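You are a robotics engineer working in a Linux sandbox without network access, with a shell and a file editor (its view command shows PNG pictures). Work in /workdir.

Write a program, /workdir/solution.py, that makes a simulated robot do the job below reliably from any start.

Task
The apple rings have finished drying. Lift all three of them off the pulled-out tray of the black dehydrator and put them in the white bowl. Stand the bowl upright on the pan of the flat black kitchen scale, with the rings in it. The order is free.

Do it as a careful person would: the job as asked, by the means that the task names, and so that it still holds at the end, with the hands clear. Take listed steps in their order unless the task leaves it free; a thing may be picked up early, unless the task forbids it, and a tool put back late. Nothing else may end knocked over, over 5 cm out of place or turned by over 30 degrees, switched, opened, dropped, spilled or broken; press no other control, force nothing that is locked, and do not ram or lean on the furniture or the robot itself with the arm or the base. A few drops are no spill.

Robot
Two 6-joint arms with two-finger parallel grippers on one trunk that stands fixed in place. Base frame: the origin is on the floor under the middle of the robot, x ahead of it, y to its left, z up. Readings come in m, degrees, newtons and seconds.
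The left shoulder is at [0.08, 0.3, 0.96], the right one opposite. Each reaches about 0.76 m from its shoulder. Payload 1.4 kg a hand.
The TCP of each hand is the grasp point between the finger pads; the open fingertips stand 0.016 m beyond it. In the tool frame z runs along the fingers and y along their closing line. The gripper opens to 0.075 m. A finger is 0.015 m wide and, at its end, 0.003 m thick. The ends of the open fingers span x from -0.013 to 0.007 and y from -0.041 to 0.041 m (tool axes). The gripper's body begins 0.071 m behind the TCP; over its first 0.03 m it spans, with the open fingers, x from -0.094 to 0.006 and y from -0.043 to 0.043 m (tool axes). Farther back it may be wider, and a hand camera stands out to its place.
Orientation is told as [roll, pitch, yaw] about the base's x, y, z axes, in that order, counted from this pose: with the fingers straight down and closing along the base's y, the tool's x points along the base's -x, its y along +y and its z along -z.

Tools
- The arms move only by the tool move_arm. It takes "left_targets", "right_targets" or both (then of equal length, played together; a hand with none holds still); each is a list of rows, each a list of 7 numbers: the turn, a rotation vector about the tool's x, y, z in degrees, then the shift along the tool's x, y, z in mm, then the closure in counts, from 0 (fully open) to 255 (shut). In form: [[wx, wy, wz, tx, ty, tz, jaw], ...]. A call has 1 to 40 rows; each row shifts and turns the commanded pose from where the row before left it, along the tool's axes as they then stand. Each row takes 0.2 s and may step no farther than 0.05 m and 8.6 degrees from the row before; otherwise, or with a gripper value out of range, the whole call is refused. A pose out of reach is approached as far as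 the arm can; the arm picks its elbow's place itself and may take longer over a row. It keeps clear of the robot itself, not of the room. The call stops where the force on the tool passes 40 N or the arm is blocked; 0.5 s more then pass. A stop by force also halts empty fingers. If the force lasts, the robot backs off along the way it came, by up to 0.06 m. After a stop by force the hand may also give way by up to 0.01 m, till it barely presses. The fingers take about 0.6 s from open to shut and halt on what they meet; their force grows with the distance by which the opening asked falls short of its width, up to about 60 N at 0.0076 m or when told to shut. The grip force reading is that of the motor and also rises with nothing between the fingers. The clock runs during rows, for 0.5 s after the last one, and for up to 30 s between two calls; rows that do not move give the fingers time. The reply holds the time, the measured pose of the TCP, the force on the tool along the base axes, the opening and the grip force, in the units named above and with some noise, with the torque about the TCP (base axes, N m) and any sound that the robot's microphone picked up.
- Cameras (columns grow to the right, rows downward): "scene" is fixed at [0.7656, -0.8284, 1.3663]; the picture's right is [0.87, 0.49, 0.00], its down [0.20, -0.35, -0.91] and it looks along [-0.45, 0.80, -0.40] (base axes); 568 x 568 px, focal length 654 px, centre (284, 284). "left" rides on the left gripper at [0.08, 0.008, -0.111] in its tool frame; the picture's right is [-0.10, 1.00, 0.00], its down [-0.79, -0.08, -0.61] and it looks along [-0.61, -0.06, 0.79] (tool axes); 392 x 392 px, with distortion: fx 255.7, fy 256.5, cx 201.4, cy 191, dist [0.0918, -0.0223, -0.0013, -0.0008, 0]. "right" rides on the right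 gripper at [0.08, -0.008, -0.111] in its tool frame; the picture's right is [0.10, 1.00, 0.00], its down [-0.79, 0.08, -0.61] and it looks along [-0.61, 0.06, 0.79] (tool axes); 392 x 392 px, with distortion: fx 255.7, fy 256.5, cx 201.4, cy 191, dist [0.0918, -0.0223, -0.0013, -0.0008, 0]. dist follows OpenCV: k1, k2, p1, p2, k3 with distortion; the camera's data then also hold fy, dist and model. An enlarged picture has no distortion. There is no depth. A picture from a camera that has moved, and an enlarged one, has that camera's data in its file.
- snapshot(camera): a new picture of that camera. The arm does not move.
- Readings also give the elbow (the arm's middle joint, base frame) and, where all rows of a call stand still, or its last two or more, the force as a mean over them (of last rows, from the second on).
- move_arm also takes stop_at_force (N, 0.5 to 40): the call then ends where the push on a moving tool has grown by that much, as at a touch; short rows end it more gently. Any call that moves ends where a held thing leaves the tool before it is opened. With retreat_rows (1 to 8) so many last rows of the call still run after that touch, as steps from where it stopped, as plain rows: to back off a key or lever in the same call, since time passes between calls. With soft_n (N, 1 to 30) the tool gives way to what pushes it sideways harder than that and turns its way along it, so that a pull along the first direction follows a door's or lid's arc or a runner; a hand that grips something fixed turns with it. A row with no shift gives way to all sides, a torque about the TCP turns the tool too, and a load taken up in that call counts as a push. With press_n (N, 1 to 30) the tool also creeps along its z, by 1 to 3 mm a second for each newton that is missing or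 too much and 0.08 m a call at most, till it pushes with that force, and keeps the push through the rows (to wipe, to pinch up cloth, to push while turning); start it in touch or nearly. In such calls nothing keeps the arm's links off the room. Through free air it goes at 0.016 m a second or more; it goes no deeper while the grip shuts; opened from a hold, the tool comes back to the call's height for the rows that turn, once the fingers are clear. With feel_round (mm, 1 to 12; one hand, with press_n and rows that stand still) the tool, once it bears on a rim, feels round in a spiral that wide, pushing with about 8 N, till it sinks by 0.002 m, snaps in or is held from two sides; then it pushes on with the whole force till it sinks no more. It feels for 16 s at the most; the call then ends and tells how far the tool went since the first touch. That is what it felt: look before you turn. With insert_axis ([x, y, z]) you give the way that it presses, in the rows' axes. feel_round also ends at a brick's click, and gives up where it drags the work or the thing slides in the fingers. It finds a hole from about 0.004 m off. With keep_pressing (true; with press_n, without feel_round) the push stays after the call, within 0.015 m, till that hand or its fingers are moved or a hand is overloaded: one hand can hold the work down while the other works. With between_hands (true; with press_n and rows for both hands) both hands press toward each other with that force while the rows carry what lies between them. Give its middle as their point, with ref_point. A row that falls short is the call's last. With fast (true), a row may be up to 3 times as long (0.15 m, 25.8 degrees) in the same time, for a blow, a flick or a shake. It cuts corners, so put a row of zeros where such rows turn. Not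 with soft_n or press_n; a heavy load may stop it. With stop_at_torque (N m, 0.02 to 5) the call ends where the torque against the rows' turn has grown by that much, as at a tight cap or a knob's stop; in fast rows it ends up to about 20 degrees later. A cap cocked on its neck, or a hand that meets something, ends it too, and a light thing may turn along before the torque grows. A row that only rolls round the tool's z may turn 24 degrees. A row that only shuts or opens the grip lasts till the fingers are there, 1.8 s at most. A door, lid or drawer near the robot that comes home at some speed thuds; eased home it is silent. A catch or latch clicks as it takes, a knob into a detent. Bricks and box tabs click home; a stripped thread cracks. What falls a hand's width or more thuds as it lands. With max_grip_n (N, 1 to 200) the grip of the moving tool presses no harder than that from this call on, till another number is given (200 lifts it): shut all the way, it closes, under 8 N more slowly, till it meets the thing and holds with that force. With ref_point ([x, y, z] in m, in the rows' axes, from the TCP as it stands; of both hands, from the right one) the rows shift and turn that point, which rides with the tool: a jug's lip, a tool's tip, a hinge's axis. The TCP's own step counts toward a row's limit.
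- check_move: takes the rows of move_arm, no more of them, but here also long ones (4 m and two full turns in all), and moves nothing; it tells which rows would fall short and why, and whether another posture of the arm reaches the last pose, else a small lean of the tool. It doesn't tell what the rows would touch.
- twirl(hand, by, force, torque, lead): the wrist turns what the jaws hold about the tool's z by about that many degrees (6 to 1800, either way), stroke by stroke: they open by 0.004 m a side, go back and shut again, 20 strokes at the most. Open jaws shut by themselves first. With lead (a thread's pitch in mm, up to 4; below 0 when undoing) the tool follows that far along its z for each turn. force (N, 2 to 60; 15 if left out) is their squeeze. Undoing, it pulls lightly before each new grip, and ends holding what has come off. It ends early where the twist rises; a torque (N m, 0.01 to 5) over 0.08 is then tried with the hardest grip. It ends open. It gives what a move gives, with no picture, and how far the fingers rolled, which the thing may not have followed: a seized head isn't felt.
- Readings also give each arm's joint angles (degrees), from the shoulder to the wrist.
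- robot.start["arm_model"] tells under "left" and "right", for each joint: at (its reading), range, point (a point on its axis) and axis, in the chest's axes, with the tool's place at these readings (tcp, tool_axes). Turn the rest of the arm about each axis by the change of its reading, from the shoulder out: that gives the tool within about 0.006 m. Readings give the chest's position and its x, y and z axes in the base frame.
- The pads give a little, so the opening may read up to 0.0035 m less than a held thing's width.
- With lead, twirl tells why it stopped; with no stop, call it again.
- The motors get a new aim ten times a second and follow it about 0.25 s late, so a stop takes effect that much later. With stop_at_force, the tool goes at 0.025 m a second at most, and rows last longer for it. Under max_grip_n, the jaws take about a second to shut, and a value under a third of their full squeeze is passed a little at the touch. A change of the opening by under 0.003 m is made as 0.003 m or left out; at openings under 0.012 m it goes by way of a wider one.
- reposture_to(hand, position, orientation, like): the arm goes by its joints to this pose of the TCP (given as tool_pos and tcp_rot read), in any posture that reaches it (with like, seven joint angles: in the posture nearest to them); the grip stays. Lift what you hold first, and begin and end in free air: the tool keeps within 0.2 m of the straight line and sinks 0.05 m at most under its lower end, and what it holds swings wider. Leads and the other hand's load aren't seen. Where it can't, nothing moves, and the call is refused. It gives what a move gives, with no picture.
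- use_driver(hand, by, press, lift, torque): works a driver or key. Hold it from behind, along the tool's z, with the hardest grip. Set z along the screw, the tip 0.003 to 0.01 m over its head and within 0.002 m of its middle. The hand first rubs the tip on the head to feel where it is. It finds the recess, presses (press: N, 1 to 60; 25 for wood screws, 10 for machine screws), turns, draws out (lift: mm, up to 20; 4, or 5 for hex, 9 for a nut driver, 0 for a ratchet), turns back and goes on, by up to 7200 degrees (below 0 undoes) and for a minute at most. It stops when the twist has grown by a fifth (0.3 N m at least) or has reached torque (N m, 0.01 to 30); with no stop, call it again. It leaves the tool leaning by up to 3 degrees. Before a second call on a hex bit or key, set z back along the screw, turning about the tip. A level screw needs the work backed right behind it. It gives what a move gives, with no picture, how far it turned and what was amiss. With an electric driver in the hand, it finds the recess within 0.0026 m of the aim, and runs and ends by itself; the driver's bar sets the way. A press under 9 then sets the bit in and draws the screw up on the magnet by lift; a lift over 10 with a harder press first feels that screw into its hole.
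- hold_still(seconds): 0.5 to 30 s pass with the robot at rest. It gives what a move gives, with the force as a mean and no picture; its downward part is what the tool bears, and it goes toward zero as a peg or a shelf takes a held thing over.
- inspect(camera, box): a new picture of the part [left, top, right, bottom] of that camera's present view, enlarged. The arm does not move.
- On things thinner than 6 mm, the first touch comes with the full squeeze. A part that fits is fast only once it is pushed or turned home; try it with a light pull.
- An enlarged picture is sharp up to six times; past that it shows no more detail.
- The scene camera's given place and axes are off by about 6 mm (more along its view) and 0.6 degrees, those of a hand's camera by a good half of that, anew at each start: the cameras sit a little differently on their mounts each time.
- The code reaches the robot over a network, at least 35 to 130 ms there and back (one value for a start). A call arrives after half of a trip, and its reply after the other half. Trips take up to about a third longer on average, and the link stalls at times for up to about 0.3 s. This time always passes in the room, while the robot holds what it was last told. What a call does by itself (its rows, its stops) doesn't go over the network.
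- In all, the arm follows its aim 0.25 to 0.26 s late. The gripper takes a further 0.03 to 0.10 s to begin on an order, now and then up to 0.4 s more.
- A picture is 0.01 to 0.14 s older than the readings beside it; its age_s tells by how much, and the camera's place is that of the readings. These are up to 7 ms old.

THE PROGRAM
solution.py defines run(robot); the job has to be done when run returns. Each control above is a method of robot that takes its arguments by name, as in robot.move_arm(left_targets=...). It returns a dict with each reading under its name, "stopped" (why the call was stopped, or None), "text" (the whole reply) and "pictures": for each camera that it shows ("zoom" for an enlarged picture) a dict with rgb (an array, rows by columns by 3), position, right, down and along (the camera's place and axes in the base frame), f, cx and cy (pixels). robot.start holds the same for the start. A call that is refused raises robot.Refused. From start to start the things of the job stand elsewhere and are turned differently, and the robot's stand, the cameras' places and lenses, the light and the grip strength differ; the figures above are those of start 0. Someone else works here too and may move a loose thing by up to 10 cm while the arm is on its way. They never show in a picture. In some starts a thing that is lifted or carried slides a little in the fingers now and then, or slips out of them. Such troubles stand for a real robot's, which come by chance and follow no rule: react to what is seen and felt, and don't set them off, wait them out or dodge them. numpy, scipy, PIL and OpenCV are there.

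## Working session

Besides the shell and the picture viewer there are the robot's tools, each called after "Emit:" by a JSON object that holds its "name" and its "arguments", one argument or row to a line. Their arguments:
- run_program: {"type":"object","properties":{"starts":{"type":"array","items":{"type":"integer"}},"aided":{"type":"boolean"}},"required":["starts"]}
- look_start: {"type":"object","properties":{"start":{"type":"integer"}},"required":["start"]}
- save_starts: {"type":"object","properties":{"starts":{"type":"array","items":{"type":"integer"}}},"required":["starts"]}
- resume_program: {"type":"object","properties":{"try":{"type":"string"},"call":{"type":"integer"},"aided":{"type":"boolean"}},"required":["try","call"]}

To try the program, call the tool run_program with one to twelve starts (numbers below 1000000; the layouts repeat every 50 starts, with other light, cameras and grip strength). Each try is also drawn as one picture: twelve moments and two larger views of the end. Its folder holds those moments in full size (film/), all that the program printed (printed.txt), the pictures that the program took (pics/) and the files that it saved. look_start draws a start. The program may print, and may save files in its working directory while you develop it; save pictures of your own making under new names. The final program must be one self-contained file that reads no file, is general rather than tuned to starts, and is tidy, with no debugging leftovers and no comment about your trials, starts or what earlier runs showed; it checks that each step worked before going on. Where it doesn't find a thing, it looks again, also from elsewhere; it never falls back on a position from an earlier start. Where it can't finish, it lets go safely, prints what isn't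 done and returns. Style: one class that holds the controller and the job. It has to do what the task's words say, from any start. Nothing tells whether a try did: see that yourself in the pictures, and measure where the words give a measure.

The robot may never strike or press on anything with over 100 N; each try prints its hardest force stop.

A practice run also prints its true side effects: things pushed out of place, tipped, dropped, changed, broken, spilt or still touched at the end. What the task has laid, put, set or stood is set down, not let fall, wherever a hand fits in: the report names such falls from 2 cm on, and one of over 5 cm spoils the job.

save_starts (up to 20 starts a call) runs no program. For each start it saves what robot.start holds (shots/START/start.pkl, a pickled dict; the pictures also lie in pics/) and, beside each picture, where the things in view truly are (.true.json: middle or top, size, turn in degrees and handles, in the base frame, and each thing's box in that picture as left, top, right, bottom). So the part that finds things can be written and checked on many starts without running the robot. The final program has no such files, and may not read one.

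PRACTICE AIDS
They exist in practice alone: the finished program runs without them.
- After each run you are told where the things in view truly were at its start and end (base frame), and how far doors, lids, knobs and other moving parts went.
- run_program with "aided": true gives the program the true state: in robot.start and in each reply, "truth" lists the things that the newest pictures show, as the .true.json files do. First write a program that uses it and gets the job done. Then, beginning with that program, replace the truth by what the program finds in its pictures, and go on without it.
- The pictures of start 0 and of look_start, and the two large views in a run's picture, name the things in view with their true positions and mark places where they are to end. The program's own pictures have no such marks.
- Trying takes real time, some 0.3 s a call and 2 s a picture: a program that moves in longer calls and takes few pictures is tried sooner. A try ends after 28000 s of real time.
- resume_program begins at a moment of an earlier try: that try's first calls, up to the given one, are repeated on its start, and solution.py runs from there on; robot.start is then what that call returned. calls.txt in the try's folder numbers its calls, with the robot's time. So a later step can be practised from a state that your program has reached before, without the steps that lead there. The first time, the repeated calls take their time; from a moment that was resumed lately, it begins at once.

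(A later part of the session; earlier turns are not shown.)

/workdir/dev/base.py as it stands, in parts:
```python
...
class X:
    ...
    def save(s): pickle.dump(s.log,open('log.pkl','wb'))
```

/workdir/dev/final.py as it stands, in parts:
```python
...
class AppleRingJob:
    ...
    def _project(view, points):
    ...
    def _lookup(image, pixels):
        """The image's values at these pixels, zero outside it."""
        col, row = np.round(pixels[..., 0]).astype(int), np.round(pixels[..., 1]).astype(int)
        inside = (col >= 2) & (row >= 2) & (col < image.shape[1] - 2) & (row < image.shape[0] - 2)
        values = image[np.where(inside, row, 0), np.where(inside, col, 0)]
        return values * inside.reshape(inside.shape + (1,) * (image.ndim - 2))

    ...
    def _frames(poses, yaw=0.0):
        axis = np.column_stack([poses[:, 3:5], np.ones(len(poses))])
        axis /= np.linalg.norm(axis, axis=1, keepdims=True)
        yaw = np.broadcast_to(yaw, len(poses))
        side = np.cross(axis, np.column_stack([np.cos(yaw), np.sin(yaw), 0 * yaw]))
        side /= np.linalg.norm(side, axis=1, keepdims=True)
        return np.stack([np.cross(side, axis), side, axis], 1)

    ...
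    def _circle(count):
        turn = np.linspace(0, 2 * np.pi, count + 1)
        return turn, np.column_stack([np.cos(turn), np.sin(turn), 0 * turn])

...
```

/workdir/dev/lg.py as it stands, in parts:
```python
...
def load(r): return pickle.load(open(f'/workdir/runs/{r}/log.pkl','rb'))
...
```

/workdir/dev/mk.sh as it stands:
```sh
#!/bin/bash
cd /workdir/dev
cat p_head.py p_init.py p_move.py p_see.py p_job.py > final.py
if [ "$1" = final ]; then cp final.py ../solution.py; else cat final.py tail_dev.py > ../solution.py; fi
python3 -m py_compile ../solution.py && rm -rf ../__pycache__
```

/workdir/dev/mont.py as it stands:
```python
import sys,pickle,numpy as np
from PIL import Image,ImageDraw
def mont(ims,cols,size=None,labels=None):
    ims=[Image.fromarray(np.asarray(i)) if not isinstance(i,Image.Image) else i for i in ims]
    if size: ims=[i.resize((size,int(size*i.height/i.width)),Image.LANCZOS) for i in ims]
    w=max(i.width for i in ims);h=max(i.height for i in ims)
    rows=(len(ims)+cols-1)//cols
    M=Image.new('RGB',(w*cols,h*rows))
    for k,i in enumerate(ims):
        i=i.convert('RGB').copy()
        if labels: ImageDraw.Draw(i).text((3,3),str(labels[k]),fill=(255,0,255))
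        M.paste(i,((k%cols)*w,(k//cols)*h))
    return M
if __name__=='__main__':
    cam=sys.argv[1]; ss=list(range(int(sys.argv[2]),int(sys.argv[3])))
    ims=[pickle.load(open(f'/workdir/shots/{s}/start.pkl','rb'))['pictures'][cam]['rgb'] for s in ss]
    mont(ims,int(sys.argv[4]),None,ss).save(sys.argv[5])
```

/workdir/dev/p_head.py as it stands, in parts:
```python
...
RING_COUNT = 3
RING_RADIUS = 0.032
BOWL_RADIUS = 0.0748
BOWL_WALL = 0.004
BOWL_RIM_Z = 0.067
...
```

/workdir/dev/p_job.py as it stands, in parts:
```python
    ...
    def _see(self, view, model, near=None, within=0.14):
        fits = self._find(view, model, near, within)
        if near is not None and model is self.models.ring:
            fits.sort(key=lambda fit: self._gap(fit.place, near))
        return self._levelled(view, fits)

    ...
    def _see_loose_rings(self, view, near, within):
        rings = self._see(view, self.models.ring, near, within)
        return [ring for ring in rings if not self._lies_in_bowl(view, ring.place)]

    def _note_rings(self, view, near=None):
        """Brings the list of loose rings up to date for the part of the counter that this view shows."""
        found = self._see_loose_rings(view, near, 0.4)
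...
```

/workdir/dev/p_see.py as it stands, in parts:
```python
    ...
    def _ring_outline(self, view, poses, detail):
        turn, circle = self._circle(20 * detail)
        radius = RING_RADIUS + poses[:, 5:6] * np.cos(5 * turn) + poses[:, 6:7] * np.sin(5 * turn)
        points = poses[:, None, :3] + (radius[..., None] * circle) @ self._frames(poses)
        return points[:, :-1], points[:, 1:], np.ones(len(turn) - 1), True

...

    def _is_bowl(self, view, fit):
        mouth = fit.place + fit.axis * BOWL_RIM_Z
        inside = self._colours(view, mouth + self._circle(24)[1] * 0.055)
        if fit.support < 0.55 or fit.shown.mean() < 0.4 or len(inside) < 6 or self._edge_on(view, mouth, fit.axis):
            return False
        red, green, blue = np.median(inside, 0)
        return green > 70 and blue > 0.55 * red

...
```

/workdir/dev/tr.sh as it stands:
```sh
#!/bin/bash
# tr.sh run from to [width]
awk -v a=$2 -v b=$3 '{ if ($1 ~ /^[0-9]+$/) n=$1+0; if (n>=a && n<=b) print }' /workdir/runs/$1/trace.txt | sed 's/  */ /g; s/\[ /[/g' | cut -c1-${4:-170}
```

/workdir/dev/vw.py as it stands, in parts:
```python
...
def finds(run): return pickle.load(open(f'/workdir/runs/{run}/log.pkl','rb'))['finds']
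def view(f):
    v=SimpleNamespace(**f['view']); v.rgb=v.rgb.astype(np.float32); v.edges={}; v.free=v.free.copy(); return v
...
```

View /workdir/dev/a.png

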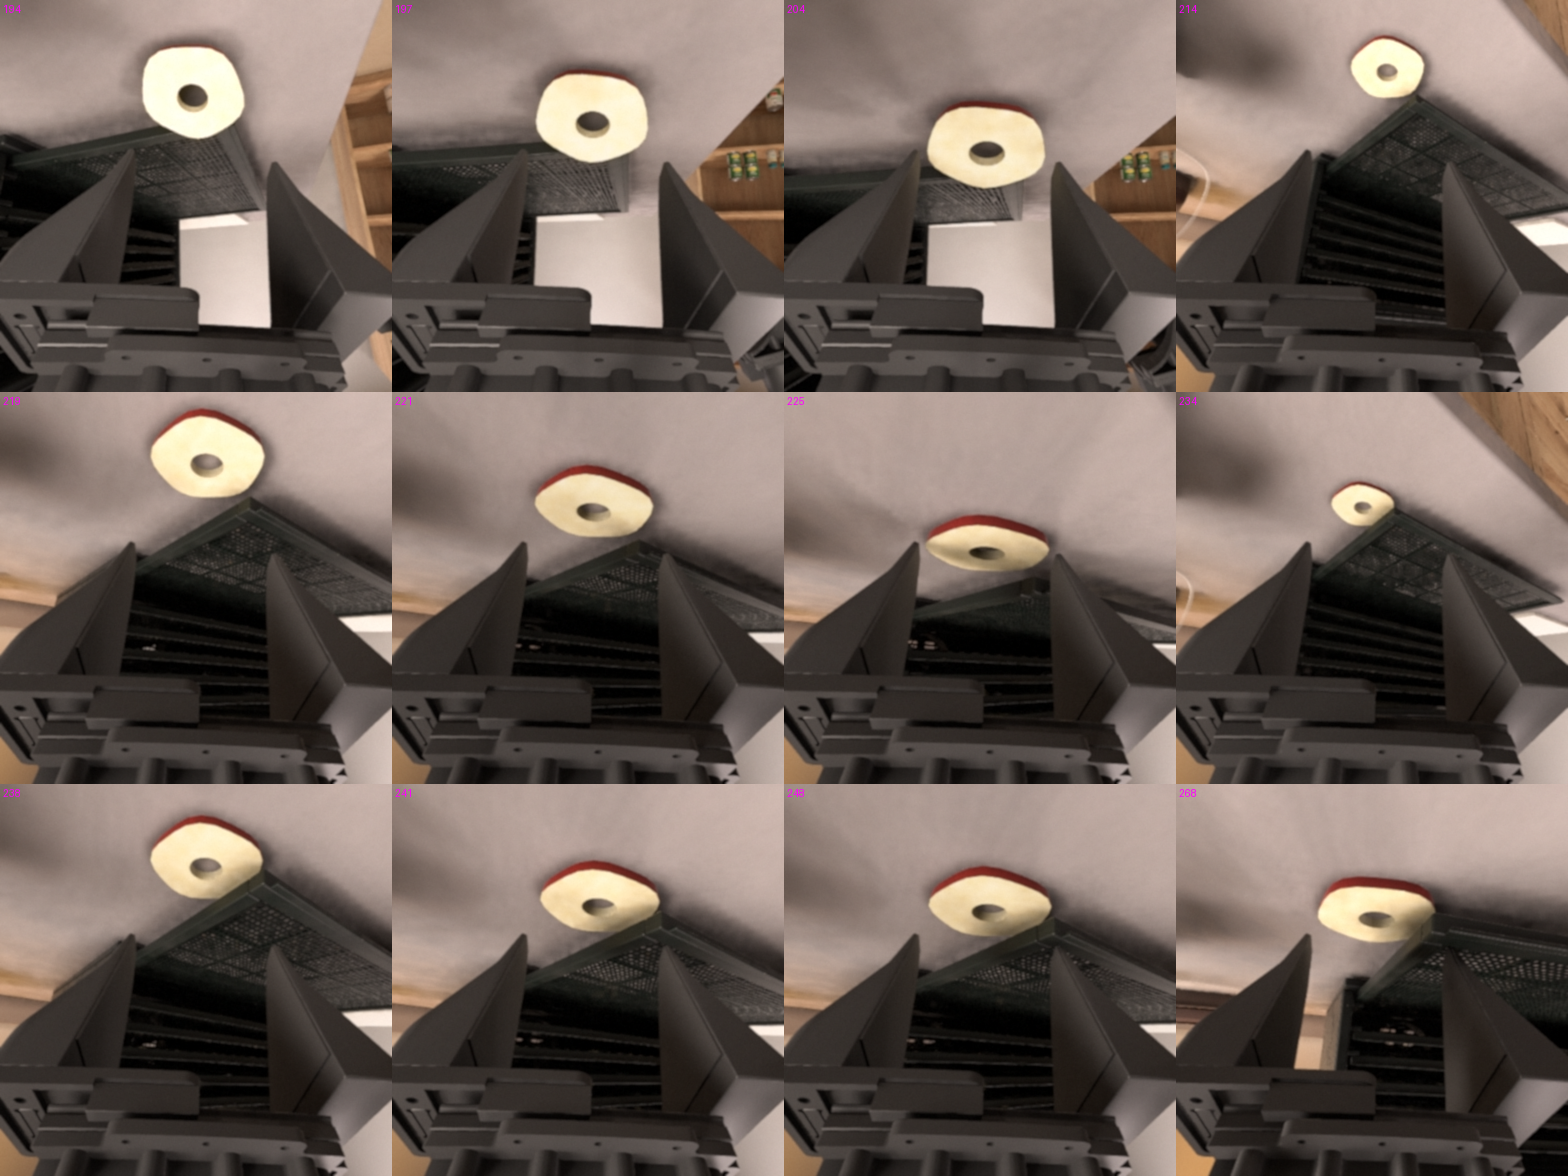

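```bash
cd /workdir; cat > dev/pinch.py <<'E'
import sys,glob,re,numpy as np,collections
C=collections.Counter()
for d in sorted(glob.glob('/workdir/runs/0[12]*')):
    if int(d.split('/')[-1][:3])<int(sys.argv[1]): continue
    try: L=open(d+'/trace.txt').read().split('\n')
    except: continue
    inpick=False; lastfind=''; lastgo=''
    for l in L:
        if '_PICK_RING' in l: inpick=True
        elif re.search(r' _(PUT_RING|CARRY_BOWL|CLEAR_HANDS)',l): inpick=False
        if re.search(r'FIND [lr] ring',l): lastfind=l
        if ' go ' in l: lastgo=l
        m=re.search(r'grip ([lr]) 0 -> w([\d.]+) F([\d.]+)',l)
        if m and inpick:
            z=float(re.search(r'ring \[ *([-\d.]+) +([-\d.]+) +([-\d.]+)',lastfind).group(3)); e=re.search(r' e\[ *([-\d.]+) +([-\d.]+) +([-\d.]+)',lastfind)
            tz=z-float(e.group(3)) if e else z
            kind='counter' if tz<920 else 'tray' if 931<tz<938 else 'other'
            ok=45<float(m.group(2))<68
            C[m.group(1),kind,ok]+=1
            if not ok or m.group(1)=='r': print(d.split('/')[-1],l.split()[0],m.group(1),kind,m.group(2),re.sub(' +',' ',lastfind.split('ring')[1].split(';')[0]),'|',re.sub(' +',' ',lastgo.split('] ',1)[1])[:70])
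print(sorted(C.items()))
E
python3 dev/pinch.py 16
```

```text
016_start84 175 r counter 58.4  [558.5 -30.5 918.7] s0.96 tilt[-0.2 -0.3] e[2.5 2.5 2.7] | tilt38 n1 err [-0.3 0.4 0.7] 0.5deg trail [-1.5 -1.5 -3.7] w74.9
017_start168 54 l tray 0.0  [591. 244.6 930.5] s0.97 tilt[ 0.1 -0.6] e[ 1. -0.4 -3.5] | tilt38 n2 err [ 0.6 -0.6 1.4] 0.3deg trail [-0.5 -1.5 -7.9] w74.5
018_start89 119 l tray 0.0  [538.8 298.4 941.5] s0.95 tilt[-0. -0.2] e[-1.2 -1.6 7.5] | tilt38 n1 err [0. 0.1 1.5] 0.2deg trail [ 0.5 -1.9 -6.3] w74.9
019_start103 181 r other 59.6  [510.6 -10.9 926.5] s0.97 tilt[ 0.5 -26.4] e[ 5.6 8.1 -2.5] | tilt38 n4 err [-1.3 -0.2 0.5] 0.3deg trail [-1.6 -1.3 6. ] w74.8
019_start84 142 r counter 56.1  [602.5 -28.9 918. ] s0.98 tilt[ 0.7 -0.1] e[1.5 3.1 2. ] | tilt38 n4 err [0.3 0. 2.1] 0.3deg trail [ -5.4 4.4 -11.1] w74.9
021_start100 58 l tray 37.5  [477. 56. 935.8] s0.98 tilt[0.1 0.1] e[ 2. -4. 1.8] | tilt38 n2 err [0.5 0.7 0.8] 0.4deg trail [-0.7 0.6 -7.4] w75.0
021_start100 80 l tray 38.6  [491.6 142.1 935.1] s0.97 tilt[ 0.2 -0.7] e[ 1.6 -2.9 1.1] | tilt38 n6 err [ 0.3 -0.8 1. ] 0.3deg trail [ -8.4 -3. -10. ] w75.0
021_start100 102 l tray 38.4  [493.7 249.5 934.3] s0.97 tilt[ 0.4 -0.6] e[ 2.7 -1.5 0.3] | tilt38 n6 err [1.5 1.2 1.1] 0.5deg trail [ -9.4 -2.2 -10.1] w74.5
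021_start103 25 l tray 42.4  [527.8 110. 931.6] s0.98 tilt[ 0.3 -0.1] e[ 2.8 -0. -2.4] | tilt38 n2 err [ 0.3 -1.1 0.7] 0.2deg trail [-0.2 0.6 -7.4] w75.2
021_start103 52 l tray 40.4  [605.2 174. 933.7] s0.98 tilt[ 0.1 -0.3] e[ 1.2 -1. -2.3] | tilt38 n4 err [-0.5 0.2 0.4] 0.1deg trail [ 0.9 -0.8 -6.3] w75.2
021_start103 72 l tray 40.0  [541.9 298.1 930.4] s0.95 tilt[ 0.5 -0.2] e[ 1.9 -1.9 -3.6] | tilt38 n2 err [0.4 0.3 1. ] 0.4deg trail [-0.4 -1.5 -7.3] w75.2
021_start110 64 l tray 44.5  [577.7 61.1 935. ] s0.97 tilt[ 0.2 -0.2] e[2.7 1.1 1. ] | tilt38 n3 err [-0.4 0.2 1. ] 0.3deg trail [ 2.5 1.2 -4.1] w75.0
021_start110 294 l tray 40.6  [599.4 37.7 920. ] s0.98 tilt[-5.6 -1.9] e[ 18.4 -22.3 -14. ] | tilt38 n2 err [0.1 0.1 0.6] 0.3deg trail [ 1.2 3. -8.4] w74.6
021_start110 312 l tray 44.7  [593. 250.3 935. ] s0.95 tilt[ 0.3 -0.6] e[2. 1.3 1. ] | tilt38 n3 err [-0.8 0.1 0.1] 0.0deg trail [ 1.6 0.8 -4.3] w75.0
021_start119 57 l tray 37.1  [595. 148.4 931.1] s0.96 tilt[1.5 0. ] e[ 5. 3.4 -2.9] | tilt38 n2 err [0.3 0.7 0.3] 0.1deg trail [ 2.4 1.2 -5.1] w75.1
021_start119 75 l tray 38.4  [593. 148.6 929.8] s0.97 tilt[-0.1 -0.3] e[ 3. 3.6 -4.2] | tilt38 n3 err [1. 0.8 0.7] 0.4deg trail [-0.3 0.7 -6.2] w75.1
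021_start119 92 l tray 42.8  [592.1 251. 929.4] s0.95 tilt[-0. -0.5] e[ 2.1 1. -4.6] | tilt38 n2 err [-0.5 0. 1.1] 0.5deg trail [-0.4 -0.3 0.9] w74.5
021_start206 23 l tray 39.4  [525.3 107.3 937.4] s0.95 tilt[ 0.7 -0.4] e[ 0.3 -2.7 3.4] | tilt38 n2 err [ 0.9 -0.2 1. ] 0.3deg trail [-0.4 1.4 -8.1] w75.0
021_start206 41 l tray 43.1  [540.2 194.4 938.2] s0.97 tilt[ 0.2 -0.4] e[1.2 0.4 4.2] | tilt38 n2 err [0.4 0.7 0.2] 0.2deg trail [ 0.6 1. -7. ] w74.4
021_start206 57 l tray 44.0  [541. 299.7 938.5] s0.97 tilt[ 0.3 -0.6] e[ 1. -0.3 4.5] | tilt38 n2 err [ 0.1 -1.1 -0.4] 0.5deg trail [-0.3 -0. -6.2] w75.0
021_start214 60 l tray 40.5  [524.7 58.1 938.6] s0.96 tilt[ 0.6 -0.3] e[-0.3 -1.9 4.6] | tilt38 n1 err [0.9 0.1 1.5] 0.2deg trail [-0.1 0.1 -7.2] w75.0
021_start214 76 l tray 37.6  [539.5 143.3 939.1] s0.97 tilt[ 0.3 -0.5] e[-0.5 -1.7 5.1] | tilt38 n1 err [0.4 1.1 1.1] 0.2deg trail [-0.4 -2. -8.6] w75.0
021_start214 93 l tray 42.1  [540.5 249.3 938.4] s0.95 tilt[ 0.1 -0.5] e[ 0.5 -0.7 4.4] | tilt38 n2 err [1.1 0.3 1.2] 0.3deg trail [-2.4 -1.6 -9. ] w75.0
021_start217 25 l tray 44.0  [589.3 246.2 929.1] s0.97 tilt[ 1.5 -0.2] e[-0.7 1.2 -4.9] | tilt38 n2 err [ 0.3 -1. 0.3] 0.3deg trail [-1. -0.1 -9.3] w75.0
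021_start217 220 l tray 42.6  [589.7 243.7 926. ] s0.96 tilt[-0.1 -0.3] e[ 2.7 -0.3 -8. ] | tilt38 n2 err [0.7 0.3 1. ] 0.4deg trail [ 0.3 -2.1 -8.8] w74.9
021_start217 258 l tray 43.2  [624.7 202.4 904.1] s0.97 tilt[-5.8 -2.6] e[ 34.7 -42.6 -29.9] | tilt38 n2 err [0.8 0.6 1. ] 0.2deg trail [-1.1 0.3 -9.2] w74.6
021_start84 24 l tray 36.3  [525. 107.2 941.2] s0.97 tilt[ 0.5 -0.2] e[-0. -2.8 7.2] | tilt38 n2 err [ 0.6 -0.1 0.4] 0.3deg trail [-0.1 0.9 -7.1] w74.9
021_start84 42 l tray 33.7  [541.3 194.4 941.1] s0.96 tilt[ 0. -0.9] e[ 1.3 -0.6 7.1] | tilt38 n2 err [ 0.1 0.9 -0.5] 0.5deg trail [-0.8 -1.2 -6.9] w74.9
021_start84 59 l tray 34.7  [540.1 302.5 938.2] s0.95 tilt[ 0.7 -0.5] e[0.1 2.5 4.2] | tilt38 n1 err [-0.2 0.9 1.5] 0.2deg trail [ 0.6 0.2 -7.5] w74.9
024_start129 189 r tray 58.4  [523.4 -49.9 935.6] s0.97 tilt[ 1.1 -32.9] e[2.4 6.1 2.6] | tilt38 n3 err [1. 0.9 0.8] 0.4deg trail [-5.2 2.7 6.1] w75.0
024_start259 85 l tray 0.9  [606.9 63.4 931.1] s0.94 tilt[ 0.1 -0.1] e[-2.1 11.4 -3.9] | tilt42 n6 err [0.1 0.1 0.5] 0.2deg trail [0.7 1.2 0.1] w75.0
026_start275 177 r other 0.0  [532.9 -30.5 936.3] s0.97 tilt[ 2.6 -23.2] e[-4.1 -6.5 8.3] | tilt43 n6 err [ 0. -0.1 3.7] 0.3deg trail [-0.4 3.7 -1.1] w74.8
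026_start275 196 r counter 0.0  [521.8 -31.4 924.7] s0.97 tilt[-0.2 -0.7] e[-4.2 -1.4 8.7] | tilt38 n3 err [ 0.4 -0.2 0.2] 0.3deg trail [ 1.4 3.3 -1.3] w74.8
[(('l', 'other', True), 2), (('l', 'tray', False), 27), (('l', 'tray', True), 394), (('r', 'counter', False), 1), (('r', 'counter', True), 2), (('r', 'other', False), 1), (('r', 'other', True), 1), (('r', 'tray', True), 1)]
```

```bash
cd /workdir/dev; ls ../runs/026_start275/pics/*left.png | sed 's/.*\///' | tr '\n' ' '; echo; ls ../runs/019_start84/pics/*right.png | sed 's/.*\///' | tr '\n' ' '; echo; grep -n snapshot ../runs/019_start84/calls.txt | awk '{print $1}' | cut -d: -f2 | tr '\n' ' '; echo;  ls ../runs/019_start84/pics/*.png | sed 's/.*\///' | tr '\n' ' '; echo; grep snapshot ../runs/026_start275/calls.txt | awk '{print $1}' | tr '\n' ' '; echo; ls ../runs/026_start275/pics/*.png | sed 's/.*\///' | tr '\n' ' '
```

```text
000_left.png 010_left.png 013_left.png 016_left.png 021_left.png 026_left.png 029_left.png 036_left.png 040_left.png 047_left.png 063_left.png 068_left.png 071_left.png 076_left.png 098_left.png 103_left.png 107_left.png 115_left.png 133_left.png 136_left.png 138_left.png 141_left.png 143_left.png 187_left.png 316_left.png 
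000_right.png 005_right.png 103_right.png 106_right.png 110_right.png 116_right.png 120_right.png 124_right.png 132_right.png 134_right.png 143_right.png 157_right.png 160_right.png 165_right.png 173_right.png 
3 5 7 9 11 13 16 19 22 29 39 42 45 47 54 60 64 67 71 81 83 85 87 89 93 98 102 105 112 114 116 118 121 134 136 141 148 156 157 
000_left.png 000_right.png 000_scene.png 003_scene.png 005_right.png 008_scene.png 010_left.png 012_left.png 015_left.png 018_left.png 021_left.png 025_left.png 033_left.png 045_left.png 049_left.png 052_left.png 054_left.png 063_left.png 070_left.png 075_left.png 079_left.png 083_left.png 096_scene.png 098_left.png 101_scene.png 103_right.png 106_right.png 110_right.png 116_right.png 120_right.png 124_right.png 132_right.png 134_right.png 137_scene.png 139_left.png 143_right.png 157_right.png 160_right.png 165_right.png 173_right.png 182_scene.png 183_scene.png 
3 5 7 9 11 12 14 18 22 25 31 34 40 44 53 57 60 64 69 72 83 87 91 98 103 106 112 114 116 118 120 122 124 126 128 132 138 141 146 155 157 159 161 164 167 169 176 185 189 191 195 203 207 209 216 221 225 227 234 239 242 244 251 257 266 269 272 279 282 284 
000_left.png 000_right.png 000_scene.png 003_scene.png 005_right.png 008_scene.png 010_left.png 013_left.png 014_scene.png 016_left.png 021_left.png 026_left.png 029_left.png 036_left.png 040_left.png 047_left.png 052_scene.png 063_left.png 068_left.png 071_left.png 076_left.png 082_scene.png 085_scene.png 098_left.png 103_left.png 107_left.png 115_left.png 121_scene.png 124_scene.png 131_scene.png 133_left.png 136_left.png 138_left.png 141_left.png 143_left.png 146_scene.png 148_right.png 151_right.png 155_right.png 162_right.png 165_right.png 171_right.png 181_right.png 183_right.png 185_scene.png 187_left.png 191_right.png 194_right.png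 197_right.png 204_right.png 214_right.png 219_right.png 221_right.png 225_right.png 234_right.png 238_right.png 241_right.png 248_right.png 254_right.png 258_right.png 260_right.png 268_right.png 273_right.png 276_right.png 279_right.png 286_right.png 292_right.png 302_right.png 305_right.png 308_right.png 316_left.png 319_right.png 321_right.png 
```

```bash
cd /workdir/dev; python3 - <<'E'
import sys; sys.path.insert(0,'/workdir/dev')
from mont import mont
import glob, numpy as np
from PIL import Image
it=[('026_start275','225_right'),('019_start84','165_right'),('026_start275','047_left'),('026_start275','076_left'),('026_start275','204_right'),('026_start275','115_left')]
ims=[np.array(Image.open(f'/workdir/runs/{r}/pics/{n}.png').convert('RGB').crop((100,100,300,230)).resize((780,507),Image.BICUBIC)) for r,n in it]
W=Image.new('RGB',(1560,1521))
for i,im in enumerate(ims): W.paste(Image.fromarray(im),(780*(i%2),507*(i//2)))
W.save('a.png')
E
```

```text
(no output)
```

View /workdir/dev/a.png

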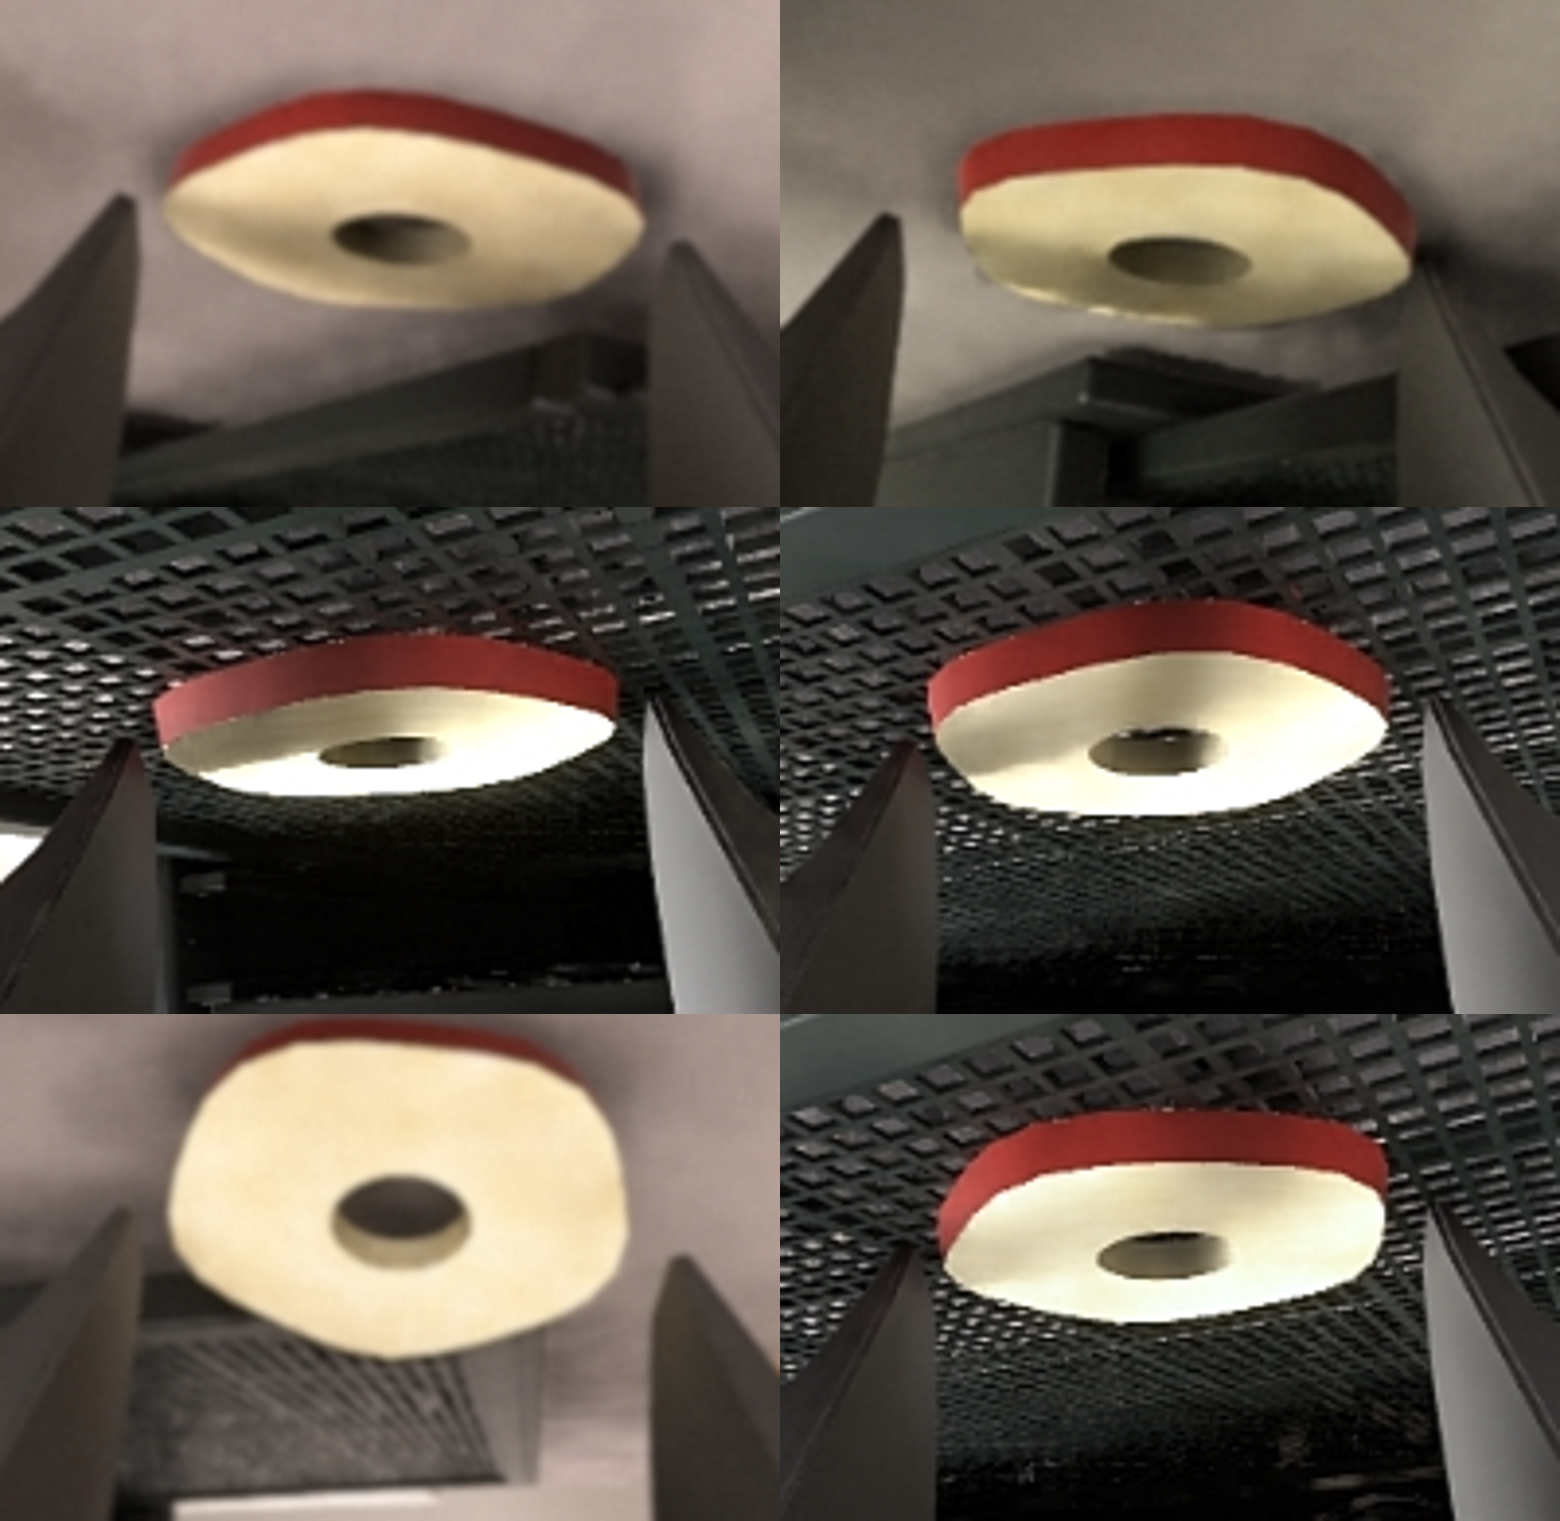

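```bash
cd /workdir/dev; cat > flip.py <<'E'
import sys,glob,pickle,numpy as np
from vw import *
from collections import Counter
def band(v,pose):
    """width of the red band seen beyond the face's near edge, as depth along the ring's axis (mm), and the elevation"""
    F=J._frames(pose[None])[0]; turn,c=J._circle(72); c=c@F; p=pose[:3]
    s=v.origin-p; el=np.degrees(np.arcsin(s@F[2]/np.linalg.norm(s))); h=s-(s@F[2])*F[2]; h/=np.linalg.norm(h)
    k=c@h>0.7; r=(final.RING_RADIUS+pose[5]*np.cos(5*turn)+pose[6]*np.sin(5*turn))[k]
    d=np.arange(-0.003,0.014,0.0002)
    P=p+(r[:,None]*c[k])[:,None]-d[None,:,None]*F[2]
    px=np.float32(J._project(v,P)); col=cv2.remap(v.rgb,px,None,cv2.INTER_LINEAR)
    red=col[...,0]>1.35*col[...,1:].max(-1)+4
    last=[d[np.nonzero(x)[0].max()] if x.any() else 0 for x in red]
    return el,np.median(last)*1000,np.median(red.sum(1))*0.2,np.linalg.norm(s)
R=[]
for d in sorted(glob.glob('/workdir/runs/0[12]*')):
    run=d.split('/')[-1]
    if int(run[:3])<int(sys.argv[1]): continue
    try: fs=finds(run)
    except Exception as e: continue
    fl=set()
    for f in fs:
        if f['model']!='ring' or f['view']['camera']=='scene': continue
        T=[t for t in f['truth'] if t['name']=='apple ring' and 'centre' in t]
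        if not T: continue
        for pose,s in f['fits'][:1]:
            t=min(T,key=lambda t:np.linalg.norm(np.array(t['centre'])-pose[:3]))
            if np.linalg.norm(np.array(t['centre'])-pose[:3])>0.03 or s<0.7: continue
            flip=(t.get('tilt') or 0)>90
            if flip or t['centre'][2]<0.93 or run[:3]=='026':
                R.append((run,f['n'],flip,t['centre'][2],*band(view(f),pose)))
pickle.dump(R,open('flip.pkl','wb'))
for r in R:
    if r[2]: print(r[0],r[1],r[3],'el %.0f last %.1f w %.1f d %.2f'%r[4:])
A=np.array([r[3:] for r in R if not r[2]])
for lo in range(10,90,10):
  for nm,m in (('tray',A[:,0]>0.93),('counter',A[:,0]<0.92)):
    k=(A[:,1]>=lo)&(A[:,1]<lo+10)&m
    if k.any(): print(lo,nm,k.sum(),'last',np.percentile(A[k,2],[0,5,50,95,100]),'w',np.percentile(A[k,3],[0,5,50,95,100]))
E
python3 flip.py 16; python3 -c "
import json,glob
t=json.load(open(sorted(glob.glob('/workdir/shots/0/pics/*left*.true.json'))[0]))
print([x for x in (t if isinstance(t,list) else t.get('things',t)) if 'ring' in str(x)][:3])"
```

```text
020_start214 119 0.931 el 43 last 5.5 w 5.0 d 0.21
020_start214 121 0.931 el 43 last 5.8 w 5.4 d 0.26
020_start214 126 0.931 el 36 last 5.4 w 5.2 d 0.17
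020_start214 128 0.931 el 28 last 5.8 w 5.6 d 0.16
020_start214 184 0.933 el 45 last 3.3 w 2.5 d 0.29
020_start214 186 0.933 el 43 last 4.0 w 3.2 d 0.34
020_start214 188 0.933 el 39 last 0.9 w 0.4 d 0.34
020_start214 263 0.951 el 38 last 0.0 w 0.0 d 0.33
020_start214 267 0.951 el 36 last 0.0 w 0.0 d 0.36
022_start206 179 0.933 el 26 last 0.0 w 0.0 d 0.33
022_start206 199 0.933 el 38 last 0.0 w 0.0 d 0.32
026_start275 122 0.925 el 19 last 7.4 w 7.8 d 0.41
026_start275 161 0.925 el 25 last 6.0 w 5.6 d 0.27
026_start275 164 0.925 el 51 last 4.1 w 2.6 d 0.25
026_start275 167 0.925 el 53 last 2.8 w 1.6 d 0.17
026_start275 169 0.925 el 47 last 3.7 w 3.5 d 0.15
026_start275 185 0.913 el 45 last 3.5 w 3.1 d 0.26
026_start275 189 0.913 el 38 last 4.2 w 4.0 d 0.17
026_start275 191 0.913 el 30 last 4.6 w 4.6 d 0.15
026_start275 203 0.913 el 38 last 4.0 w 3.4 d 0.28
026_start275 207 0.913 el 37 last 4.2 w 4.4 d 0.17
026_start275 209 0.913 el 29 last 4.5 w 4.5 d 0.15
026_start275 221 0.913 el 43 last 3.8 w 3.5 d 0.26
026_start275 225 0.913 el 37 last 4.4 w 4.2 d 0.17
026_start275 227 0.913 el 29 last 4.6 w 4.6 d 0.15
026_start275 239 0.913 el 42 last 3.9 w 3.5 d 0.26
026_start275 242 0.913 el 38 last 4.4 w 4.4 d 0.16
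026_start275 244 0.913 el 28 last 4.8 w 5.0 d 0.15
026_start275 257 0.913 el 38 last 4.2 w 4.0 d 0.26
10 tray 2 last [7.8 7.8 7.8 7.8 7.8] w [7.6 7.6 7.7 7.8 7.8]
20 tray 46 last [0.  7.  7.7 8.  8.4] w [0.  7.  7.8 8.2 8.6]
20 counter 4 last [0.  1.  6.8 7.  7. ] w [0.  1.  6.8 7.  7. ]
30 tray 50 last [0.  0.  7.8 8.2 8.4] w [0.  0.  7.9 8.4 8.6]
30 counter 7 last [6.8 6.8 7.  7.5 7.6] w [6.8 6.8 7.  7.2 7.2]
40 tray 38 last [ 0.   6.7  9.2 10.7 13.5] w [ 0.   6.6  8.8 10.7 12.3]
40 counter 2 last [7.  7.  7.1 7.2 7.2] w [6.6 6.6 6.9 7.2 7.2]
50 tray 19 last [ 0.   0.   9.7 10.8 10.8] w [ 0.   0.   9.4 10.5 10.6]
[{'name': 'apple ring', 'centre': [0.49, 0.145, 0.931], 'size': [0.066, 0.066, 0.006], 'yaw': -90.0, 'tilt': 1, 'foot_top_z': [0.928, 0.935]}, {'name': 'apple ring', 'centre': [0.49, 0.25, 0.931], 'size': [0.066, 0.066, 0.006], 'yaw': -90.0, 'tilt': 1, 'foot_top_z': [0.928, 0.935], 'box': [151, 235, 203, 273]}, {'name': 'apple ring', 'centre': [0.475, 0.06, 0.931], 'size': [0.066, 0.066, 0.006], 'yaw': -90.0, 'tilt': 1, 'foot_top_z': [0.927, 0.935], 'box': [-3, 237, 46, 271]}]
```

```bash
cd /workdir/dev; cat > flip.py <<'E'
import sys,glob,pickle,numpy as np
from vw import *
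def band(v,pose):
    F=J._frames(pose[None])[0]; turn,c=J._circle(36); c=c@F; p=pose[:3]
    s=v.origin-p; el=np.degrees(np.arcsin(s@F[2]/np.linalg.norm(s))); h=s-(s@F[2])*F[2]; h/=np.linalg.norm(h)
    k=c@h>0.7; r=(final.RING_RADIUS+pose[5]*np.cos(5*turn)+pose[6]*np.sin(5*turn))[k]
    d=np.arange(0,0.014,0.0002)
    P=p+(r[:,None]*c[k])[None]-d[:,None,None]*F[2]
    col=J._lookup(v.rgb,J._project(v,P)).mean(1); red=col[:,0]-col[:,1]
    red=red-red[-1]
    return el,d[np.nonzero(red>=red.max()/2)[0].max()]*1000,red.max(),np.linalg.norm(s)
R=[]
for d in sorted(glob.glob('/workdir/runs/0[12]*')):
    run=d.split('/')[-1]
    if int(run[:3])<int(sys.argv[1]) or run[:3]=='021': continue
    try: fs=finds(run)
    except Exception as e: continue
    for f in fs:
        if f['model']!='ring' or f['view']['camera']=='scene': continue
        T=[t for t in f['truth'] if t['name']=='apple ring' and 'centre' in t]
        if not T: continue
        for pose,s in f['fits']:
            if np.linalg.norm(pose[:3]-f['view']['origin'])>0.2: continue
            t=min(T,key=lambda t:np.linalg.norm(np.array(t['centre'])-pose[:3]))
            if np.linalg.norm(np.array(t['centre'])-pose[:3])>0.03 or s<0.7: continue
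            flip=(t.get('tilt') or 0)>90
            R.append((run,f['n'],flip,t['centre'][2],*band(view(f),pose),np.round((pose[:3]-t['centre'])*1000)))
pickle.dump(R,open('flip.pkl','wb'))
for r in R:
    if r[2] or r[5]<6.5 or r[6]<15: print(r[0],r[1],r[2],r[3],'el %.0f last %.1f red %.0f d %.2f'%r[4:8],r[8])
A=np.array([r[3:8] for r in R if not r[2]])
for lo in range(10,90,10):
  for nm,m in (('tray',A[:,0]>0.93),('counter',A[:,0]<0.92)):
    k=(A[:,1]>=lo)&(A[:,1]<lo+10)&m
    if k.any(): print(lo,nm,k.sum(),'last',np.percentile(A[k,2],[0,5,50,95,100]),'red',np.percentile(A[k,3],[0,5,50,95,100]))
E
python3 flip.py 14 | tail -60; ./tr.sh 020_start214 100 140 160 | grep 'FIND l ring\|grip l 0'
```

```text
022_start206 16 False 0.931 el 32 last 6.4 red 48 d 0.17 [-1. -1. 10.]
022_start222 50 False 0.931 el 20 last 6.4 red 86 d 0.19 [-2.  1. -2.]
022_start223 16 False 0.931 el 34 last 6.0 red 26 d 0.17 [ 1.  6. -5.]
022_start228 48 False 0.931 el 31 last 6.4 red 35 d 0.16 [-3.  3.  2.]
022_start230 16 False 0.931 el 28 last 6.4 red 74 d 0.17 [-0.  1. 12.]
022_start230 21 False 0.931 el 23 last 6.4 red 64 d 0.16 [ 4. -2.  9.]
022_start231 16 False 0.931 el 32 last 6.2 red 66 d 0.17 [-4. -1. 12.]
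023_start119 52 False 0.931 el 32 last 6.0 red 54 d 0.17 [ 7.  4. -1.]
023_start119 55 False 0.931 el 24 last 6.4 red 57 d 0.15 [2. 4. 1.]
023_start206 20 False 0.931 el 26 last 6.2 red 55 d 0.16 [-2. -2. 10.]
023_start233 16 False 0.931 el 28 last 6.4 red 75 d 0.16 [-6. -2. 11.]
023_start236 16 False 0.931 el 33 last 6.4 red 50 d 0.17 [ 4. -8. 19.]
023_start237 54 False 0.931 el 21 last 6.2 red 41 d 0.19 [ 2. -1. -3.]
023_start239 51 False 0.931 el 31 last 6.2 red 59 d 0.17 [-3. -4. 13.]
024_start238 130 False 0.931 el 22 last 6.4 red 54 d 0.19 [ 3.  2. -5.]
024_start239 79 False 0.931 el 21 last 6.2 red 43 d 0.19 [ 2. -6. 10.]
024_start251 27 False 0.931 el 23 last 6.4 red 48 d 0.16 [ 5.  1. -1.]
024_start253 23 False 0.931 el 33 last 6.2 red 56 d 0.17 [-3.  2.  0.]
024_start256 25 False 0.931 el 24 last 6.2 red 61 d 0.15 [-6. -3. 11.]
024_start259 57 False 0.931 el 23 last 6.4 red 78 d 0.16 [ 7.  3. -6.]
025_start129 32 False 0.931 el 30 last 6.2 red 55 d 0.17 [7. 4. 3.]
025_start129 36 False 0.931 el 24 last 6.4 red 53 d 0.16 [10.  3. -0.]
025_start255 57 False 0.931 el 32 last 6.0 red 58 d 0.17 [-3.  2.  5.]
025_start255 61 False 0.931 el 24 last 6.2 red 51 d 0.15 [-7.  1.  8.]
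025_start257 62 False 0.931 el 33 last 6.4 red 45 d 0.17 [7. 5. 0.]
025_start260 96 False 0.931 el 25 last 6.2 red 56 d 0.16 [0. 1. 9.]
025_start263 86 False 0.931 el 20 last 6.4 red 44 d 0.20 [  3.  -3. -12.]
025_start265 20 False 0.931 el 31 last 6.4 red 78 d 0.18 [ 1.  4. -2.]
025_start265 23 False 0.931 el 23 last 6.2 red 59 d 0.16 [ 1.  1. -2.]
025_start266 22 False 0.931 el 28 last 6.4 red 82 d 0.17 [-7. -1. 15.]
025_start268 21 False 0.931 el 29 last 6.4 red 67 d 0.17 [-6.  2.  6.]
026_start270 20 False 0.931 el 29 last 6.2 red 58 d 0.17 [-5.  1. 12.]
026_start270 25 False 0.931 el 24 last 6.2 red 56 d 0.16 [-3. -2.  9.]
026_start271 24 False 0.931 el 26 last 6.4 red 86 d 0.16 [-2. -4.  8.]
026_start271 71 False 0.931 el 27 last 6.4 red 141 d 0.16 [-1. -1.  7.]
026_start273 57 False 0.931 el 34 last 6.4 red 29 d 0.17 [ 2.  6. -7.]
026_start273 87 False 0.931 el 27 last 6.4 red 79 d 0.18 [-1.  5. -2.]
026_start273 90 False 0.931 el 20 last 6.0 red 46 d 0.17 [-5.  5.  2.]
026_start274 21 False 0.931 el 30 last 6.0 red 29 d 0.16 [-5.  4.  5.]
026_start275 22 False 0.931 el 32 last 6.2 red 71 d 0.17 [-5.  4.  2.]
026_start275 25 False 0.931 el 26 last 6.4 red 65 d 0.16 [-3.  2.  0.]
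026_start275 167 True 0.925 el 53 last 3.2 red 14 d 0.17 [-7. -6. 13.]
026_start275 169 True 0.925 el 47 last 3.4 red 26 d 0.15 [-4. -6. 11.]
026_start275 189 True 0.913 el 38 last 3.8 red 59 d 0.17 [-5.  0. 14.]
026_start275 191 True 0.913 el 30 last 4.0 red 53 d 0.15 [-4. -1. 12.]
026_start275 207 True 0.913 el 37 last 3.8 red 51 d 0.17 [-4.  0. 14.]
026_start275 209 True 0.913 el 29 last 4.0 red 57 d 0.15 [-4. -1. 12.]
026_start275 225 True 0.913 el 37 last 3.8 red 42 d 0.17 [-1.  4. 11.]
026_start275 227 True 0.913 el 29 last 4.2 red 46 d 0.15 [-4.  4. 11.]
026_start275 242 True 0.913 el 38 last 3.8 red 66 d 0.16 [-5. -2. 14.]
026_start275 244 True 0.913 el 28 last 4.2 red 68 d 0.15 [-4. -4. 12.]
026_start276 21 False 0.931 el 27 last 6.4 red 49 d 0.16 [ 2. -6. 17.]
026_start279 35 False 0.931 el 25 last 6.4 red 55 d 0.16 [8. 3. 0.]
026_start280 26 False 0.931 el 21 last 6.4 red 53 d 0.19 [-3. -0.  5.]
10 tray 7 last [5.6 5.7 6.4 6.6 6.6] red [ 43.6  44.4  78.7  97.  102.1]
20 tray 591 last [6.  6.4 6.8 7.  8.6] red [ 29.   46.8  80.7 121.7 145.3]
20 counter 5 last [6.  6.  6.2 6.6 6.6] red [78.2 78.3 83.8 85.1 85.3]
30 tray 542 last [ 6.   6.2  7.   7.2 11.2] red [ 11.   41.1  78.1 123.7 147. ]
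30 counter 5 last [6.  6.  6.4 6.6 6.6] red [81.4 81.6 82.6 85.7 86.3]
40 tray 1 last [3.8 3.8 3.8 3.8 3.8] red [5.1 5.1 5.1 5.1 5.1]
100 t137 FIND l ring [540. 249.7 938.8] s0.96 tilt[0.2 -0.4] e[-0. -0.3 4.8]; ('true', [0.535, 0.002, 0.931], 179)
104 t146 grip l 0 -> w56.5 F17.0
119 t164 FIND l ring [529.2 4.8 946.6] s0.95 tilt[-2.2 -2.2] e[-5.8 2.8 12.6]; ('true', [0.535, 0.002, 0.931], 179)
121 t166 FIND l ring [522.5 0.5 945.4] s0.95 tilt[-0.2 -0.1] e[-12.5 -1.5 11.4]; ('true', [0.535, 0.002, 0.931], 179)
126 t170 FIND l ring [528.2 1.9 944.3] s0.95 tilt[0.3 0.4] e[-6.8 -0.1 10.3]; ('true', [0.535, 0.002, 0.931], 179)
128 t171 FIND l ring [529.6 2.2 944. ] s0.97 tilt[0.1 0.7] e[-5.4 0.2 10. ]; ('true', [0.535, 0.002, 0.931], 179)
133 t177 grip l 0 -> w56.5 F15.7
```

```bash
cd /workdir/dev; python3 - <<'E'
import pickle
R=pickle.load(open('flip.pkl','rb'))
for r in R:
    if (r[2] and 'start275' not in r[0]) or (not r[2] and (r[5]<5.9 or r[6]<25)): print(r[0],r[1],r[2],r[3],'el %.0f last %.1f red %.0f d %.2f'%r[4:8],r[8])
E
```

```text
014_start73 16 False 0.931 el 33 last 11.2 red 11 d 0.19 [ 15.   2. -15.]
014_start74 16 False 0.931 el 34 last 6.2 red 22 d 0.17 [1. 3. 1.]
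014_start74 95 True 0.937 el 38 last 4.2 red 49 d 0.18 [-2.  4.  8.]
014_start74 97 True 0.937 el 30 last 4.6 red 57 d 0.16 [-2.  6.  6.]
014_start77 38 False 0.936 el 15 last 5.6 red 81 d 0.19 [-2.  0.  4.]
014_start78 129 True 0.931 el 35 last 4.4 red 25 d 0.18 [-4.  4.  4.]
014_start78 131 True 0.931 el 28 last 4.8 red 28 d 0.17 [-3.  5.  3.]
015_start79 224 True 0.925 el 57 last 3.8 red 14 d 0.18 [ 2.  1. 11.]
015_start79 227 True 0.925 el 52 last 3.8 red 17 d 0.16 [-0.  4. 10.]
015_start80 89 True 0.913 el 38 last 3.8 red 15 d 0.18 [-3. -3. 11.]
015_start80 103 True 0.913 el 34 last 3.8 red 15 d 0.17 [-4. -3. 12.]
015_start80 118 True 0.913 el 34 last 4.0 red 16 d 0.17 [-3. -3. 12.]
015_start80 136 True 0.913 el 34 last 3.8 red 16 d 0.17 [-5. -4. 12.]
015_start80 151 True 0.913 el 33 last 4.2 red 16 d 0.17 [-4. -2. 11.]
015_start80 229 True 0.913 el 35 last 4.4 red 55 d 0.17 [-5.  0.  8.]
015_start80 232 True 0.913 el 27 last 4.8 red 56 d 0.16 [-3. -1.  7.]
015_start80 247 True 0.913 el 33 last 4.4 red 63 d 0.16 [-6. -4. 10.]
015_start80 250 True 0.913 el 28 last 4.6 red 58 d 0.16 [-4. -4.  9.]
015_start83 56 False 0.931 el 41 last 3.8 red 5 d 0.15 [-1. -2.  7.]
020_start214 126 True 0.931 el 36 last 4.6 red 40 d 0.17 [-7. -0. 13.]
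020_start214 128 True 0.931 el 28 last 4.8 red 44 d 0.16 [-5.  0. 13.]
024_start250 59 False 0.931 el 38 last 8.2 red 22 d 0.19 [ 23.  -5. -12.]
```

```bash
cd /workdir/dev; mkdir -p bak4; cp p_*.py tail_dev.py bak4/; python3 - <<'E'
import re
def sub(f,a,b):
    s=open(f).read(); assert s.count(a)==1,(f,a); open(f,'w').write(s.replace(a,b))
sub('p_head.py','RING_RADIUS = 0.032\n','RING_RADIUS = 0.032\nRING_UNDERSIDE_RADIUS = 0.0337\n')
sub('p_see.py','''    def _is_bowl(self, view, fit):
''','''    def _upside_down(self, view, ring):
        """Whether a ring has its wider face up, which hides part of the red skin beneath its near edge."""
        edge = self._ring_outline(view, ring.pose[None], 2)[0][0]
        near_edge = edge[np.linalg.norm(edge - view.origin, axis=1).argsort()[:10]]
        depths = np.arange(0, 0.014, 0.0002)
        colours = self._lookup(view.rgb, self._project(view, near_edge - depths[:, None, None] * ring.axis)).mean(1)
        redness = (colours - colours[-1]) @ [1, -1, 0]
        return redness.max() > 12 and depths[redness > redness.max() / 2].max() < 0.0053

    def _is_bowl(self, view, fit):
''')
sub('p_job.py','''        rings = self._see(view, self.models.ring, near, within)
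        return [ring''','''        rings = self._see(view, self.models.ring, near, within)
        for ring in rings:
            if self._upside_down(view, ring):
                ring.pose[:3] = view.origin + (ring.place - view.origin) * RING_UNDERSIDE_RADIUS / RING_RADIUS
        return [ring''')
E
./mk.sh; cat > flip2.py <<'E'
import sys,glob,pickle,numpy as np,collections
from vw import *
C=collections.Counter()
for d in sorted(glob.glob('/workdir/runs/0[12]*')):
    run=d.split('/')[-1]
    if int(run[:3])<int(sys.argv[1]) or run[:3]=='021': continue
    try: fs=finds(run)
    except Exception as e: continue
    for f in fs:
        if f['model']!='ring' or f['view']['camera']=='scene': continue
        T=[t for t in f['truth'] if t['name']=='apple ring' and 'centre' in t]
        if not T or not f['fits']: continue
        v=view(f)
        for pose,s in f['fits']:
            dist=np.linalg.norm(pose[:3]-v.origin)
            t=min(T,key=lambda t:np.linalg.norm(np.array(t['centre'])-pose[:3]))
            if np.linalg.norm(np.array(t['centre'])-pose[:3])>0.03: continue
            flip=(t.get('tilt') or 0)>90
            got=bool(J._upside_down(v,SimpleNamespace(pose=pose,place=pose[:3],axis=J._frames(pose[None])[0,2])))
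            C['near' if dist<0.2 else 'mid' if dist<0.3 else 'far',flip,got]+=1
            if got!=flip and dist<0.3: print(run,f['n'],flip,t['centre'],'%.2f s%.2f'%(dist,s))
print(sorted(C.items()))
E
python3 flip2.py 14 | tail -30
```

```text
015_start79 219 True [0.511, -0.07, 0.925] 0.27 s0.96
015_start80 79 True [0.507, 0.023, 0.913] 0.29 s0.72
015_start80 81 True [0.507, 0.023, 0.913] 0.26 s0.76
015_start80 98 True [0.507, 0.023, 0.913] 0.29 s0.71
015_start80 100 True [0.507, 0.023, 0.913] 0.27 s0.81
015_start80 113 True [0.507, 0.023, 0.913] 0.29 s0.72
015_start80 115 True [0.507, 0.023, 0.913] 0.26 s0.79
015_start80 121 True [0.507, 0.023, 0.913] 0.16 s0.63
015_start80 133 True [0.507, 0.023, 0.913] 0.26 s0.84
015_start80 146 True [0.507, 0.023, 0.913] 0.29 s0.77
015_start80 148 True [0.507, 0.023, 0.913] 0.26 s0.90
015_start80 159 True [0.507, 0.023, 0.913] 0.29 s0.76
015_start80 220 True [0.507, 0.023, 0.913] 0.25 s0.86
016_start84 39 False [0.525, 0.06, 0.931] 0.21 s0.63
020_start214 259 False [0.555, -0.34, 0.945] 0.26 s0.97
022_start206 130 False [0.509, -0.103, 0.927] 0.24 s0.98
022_start214 240 False [0.557, -0.342, 0.945] 0.26 s0.95
024_start250 206 False [0.505, -0.333, 0.951] 0.21 s0.98
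[(('far', False, False), 88), (('far', False, True), 4), (('far', True, False), 6), (('far', True, True), 9), (('mid', False, False), 1144), (('mid', False, True), 5), (('mid', True, False), 12), (('mid', True, True), 40), (('near', False, False), 1159), (('near', True, False), 1), (('near', True, True), 29)]
```

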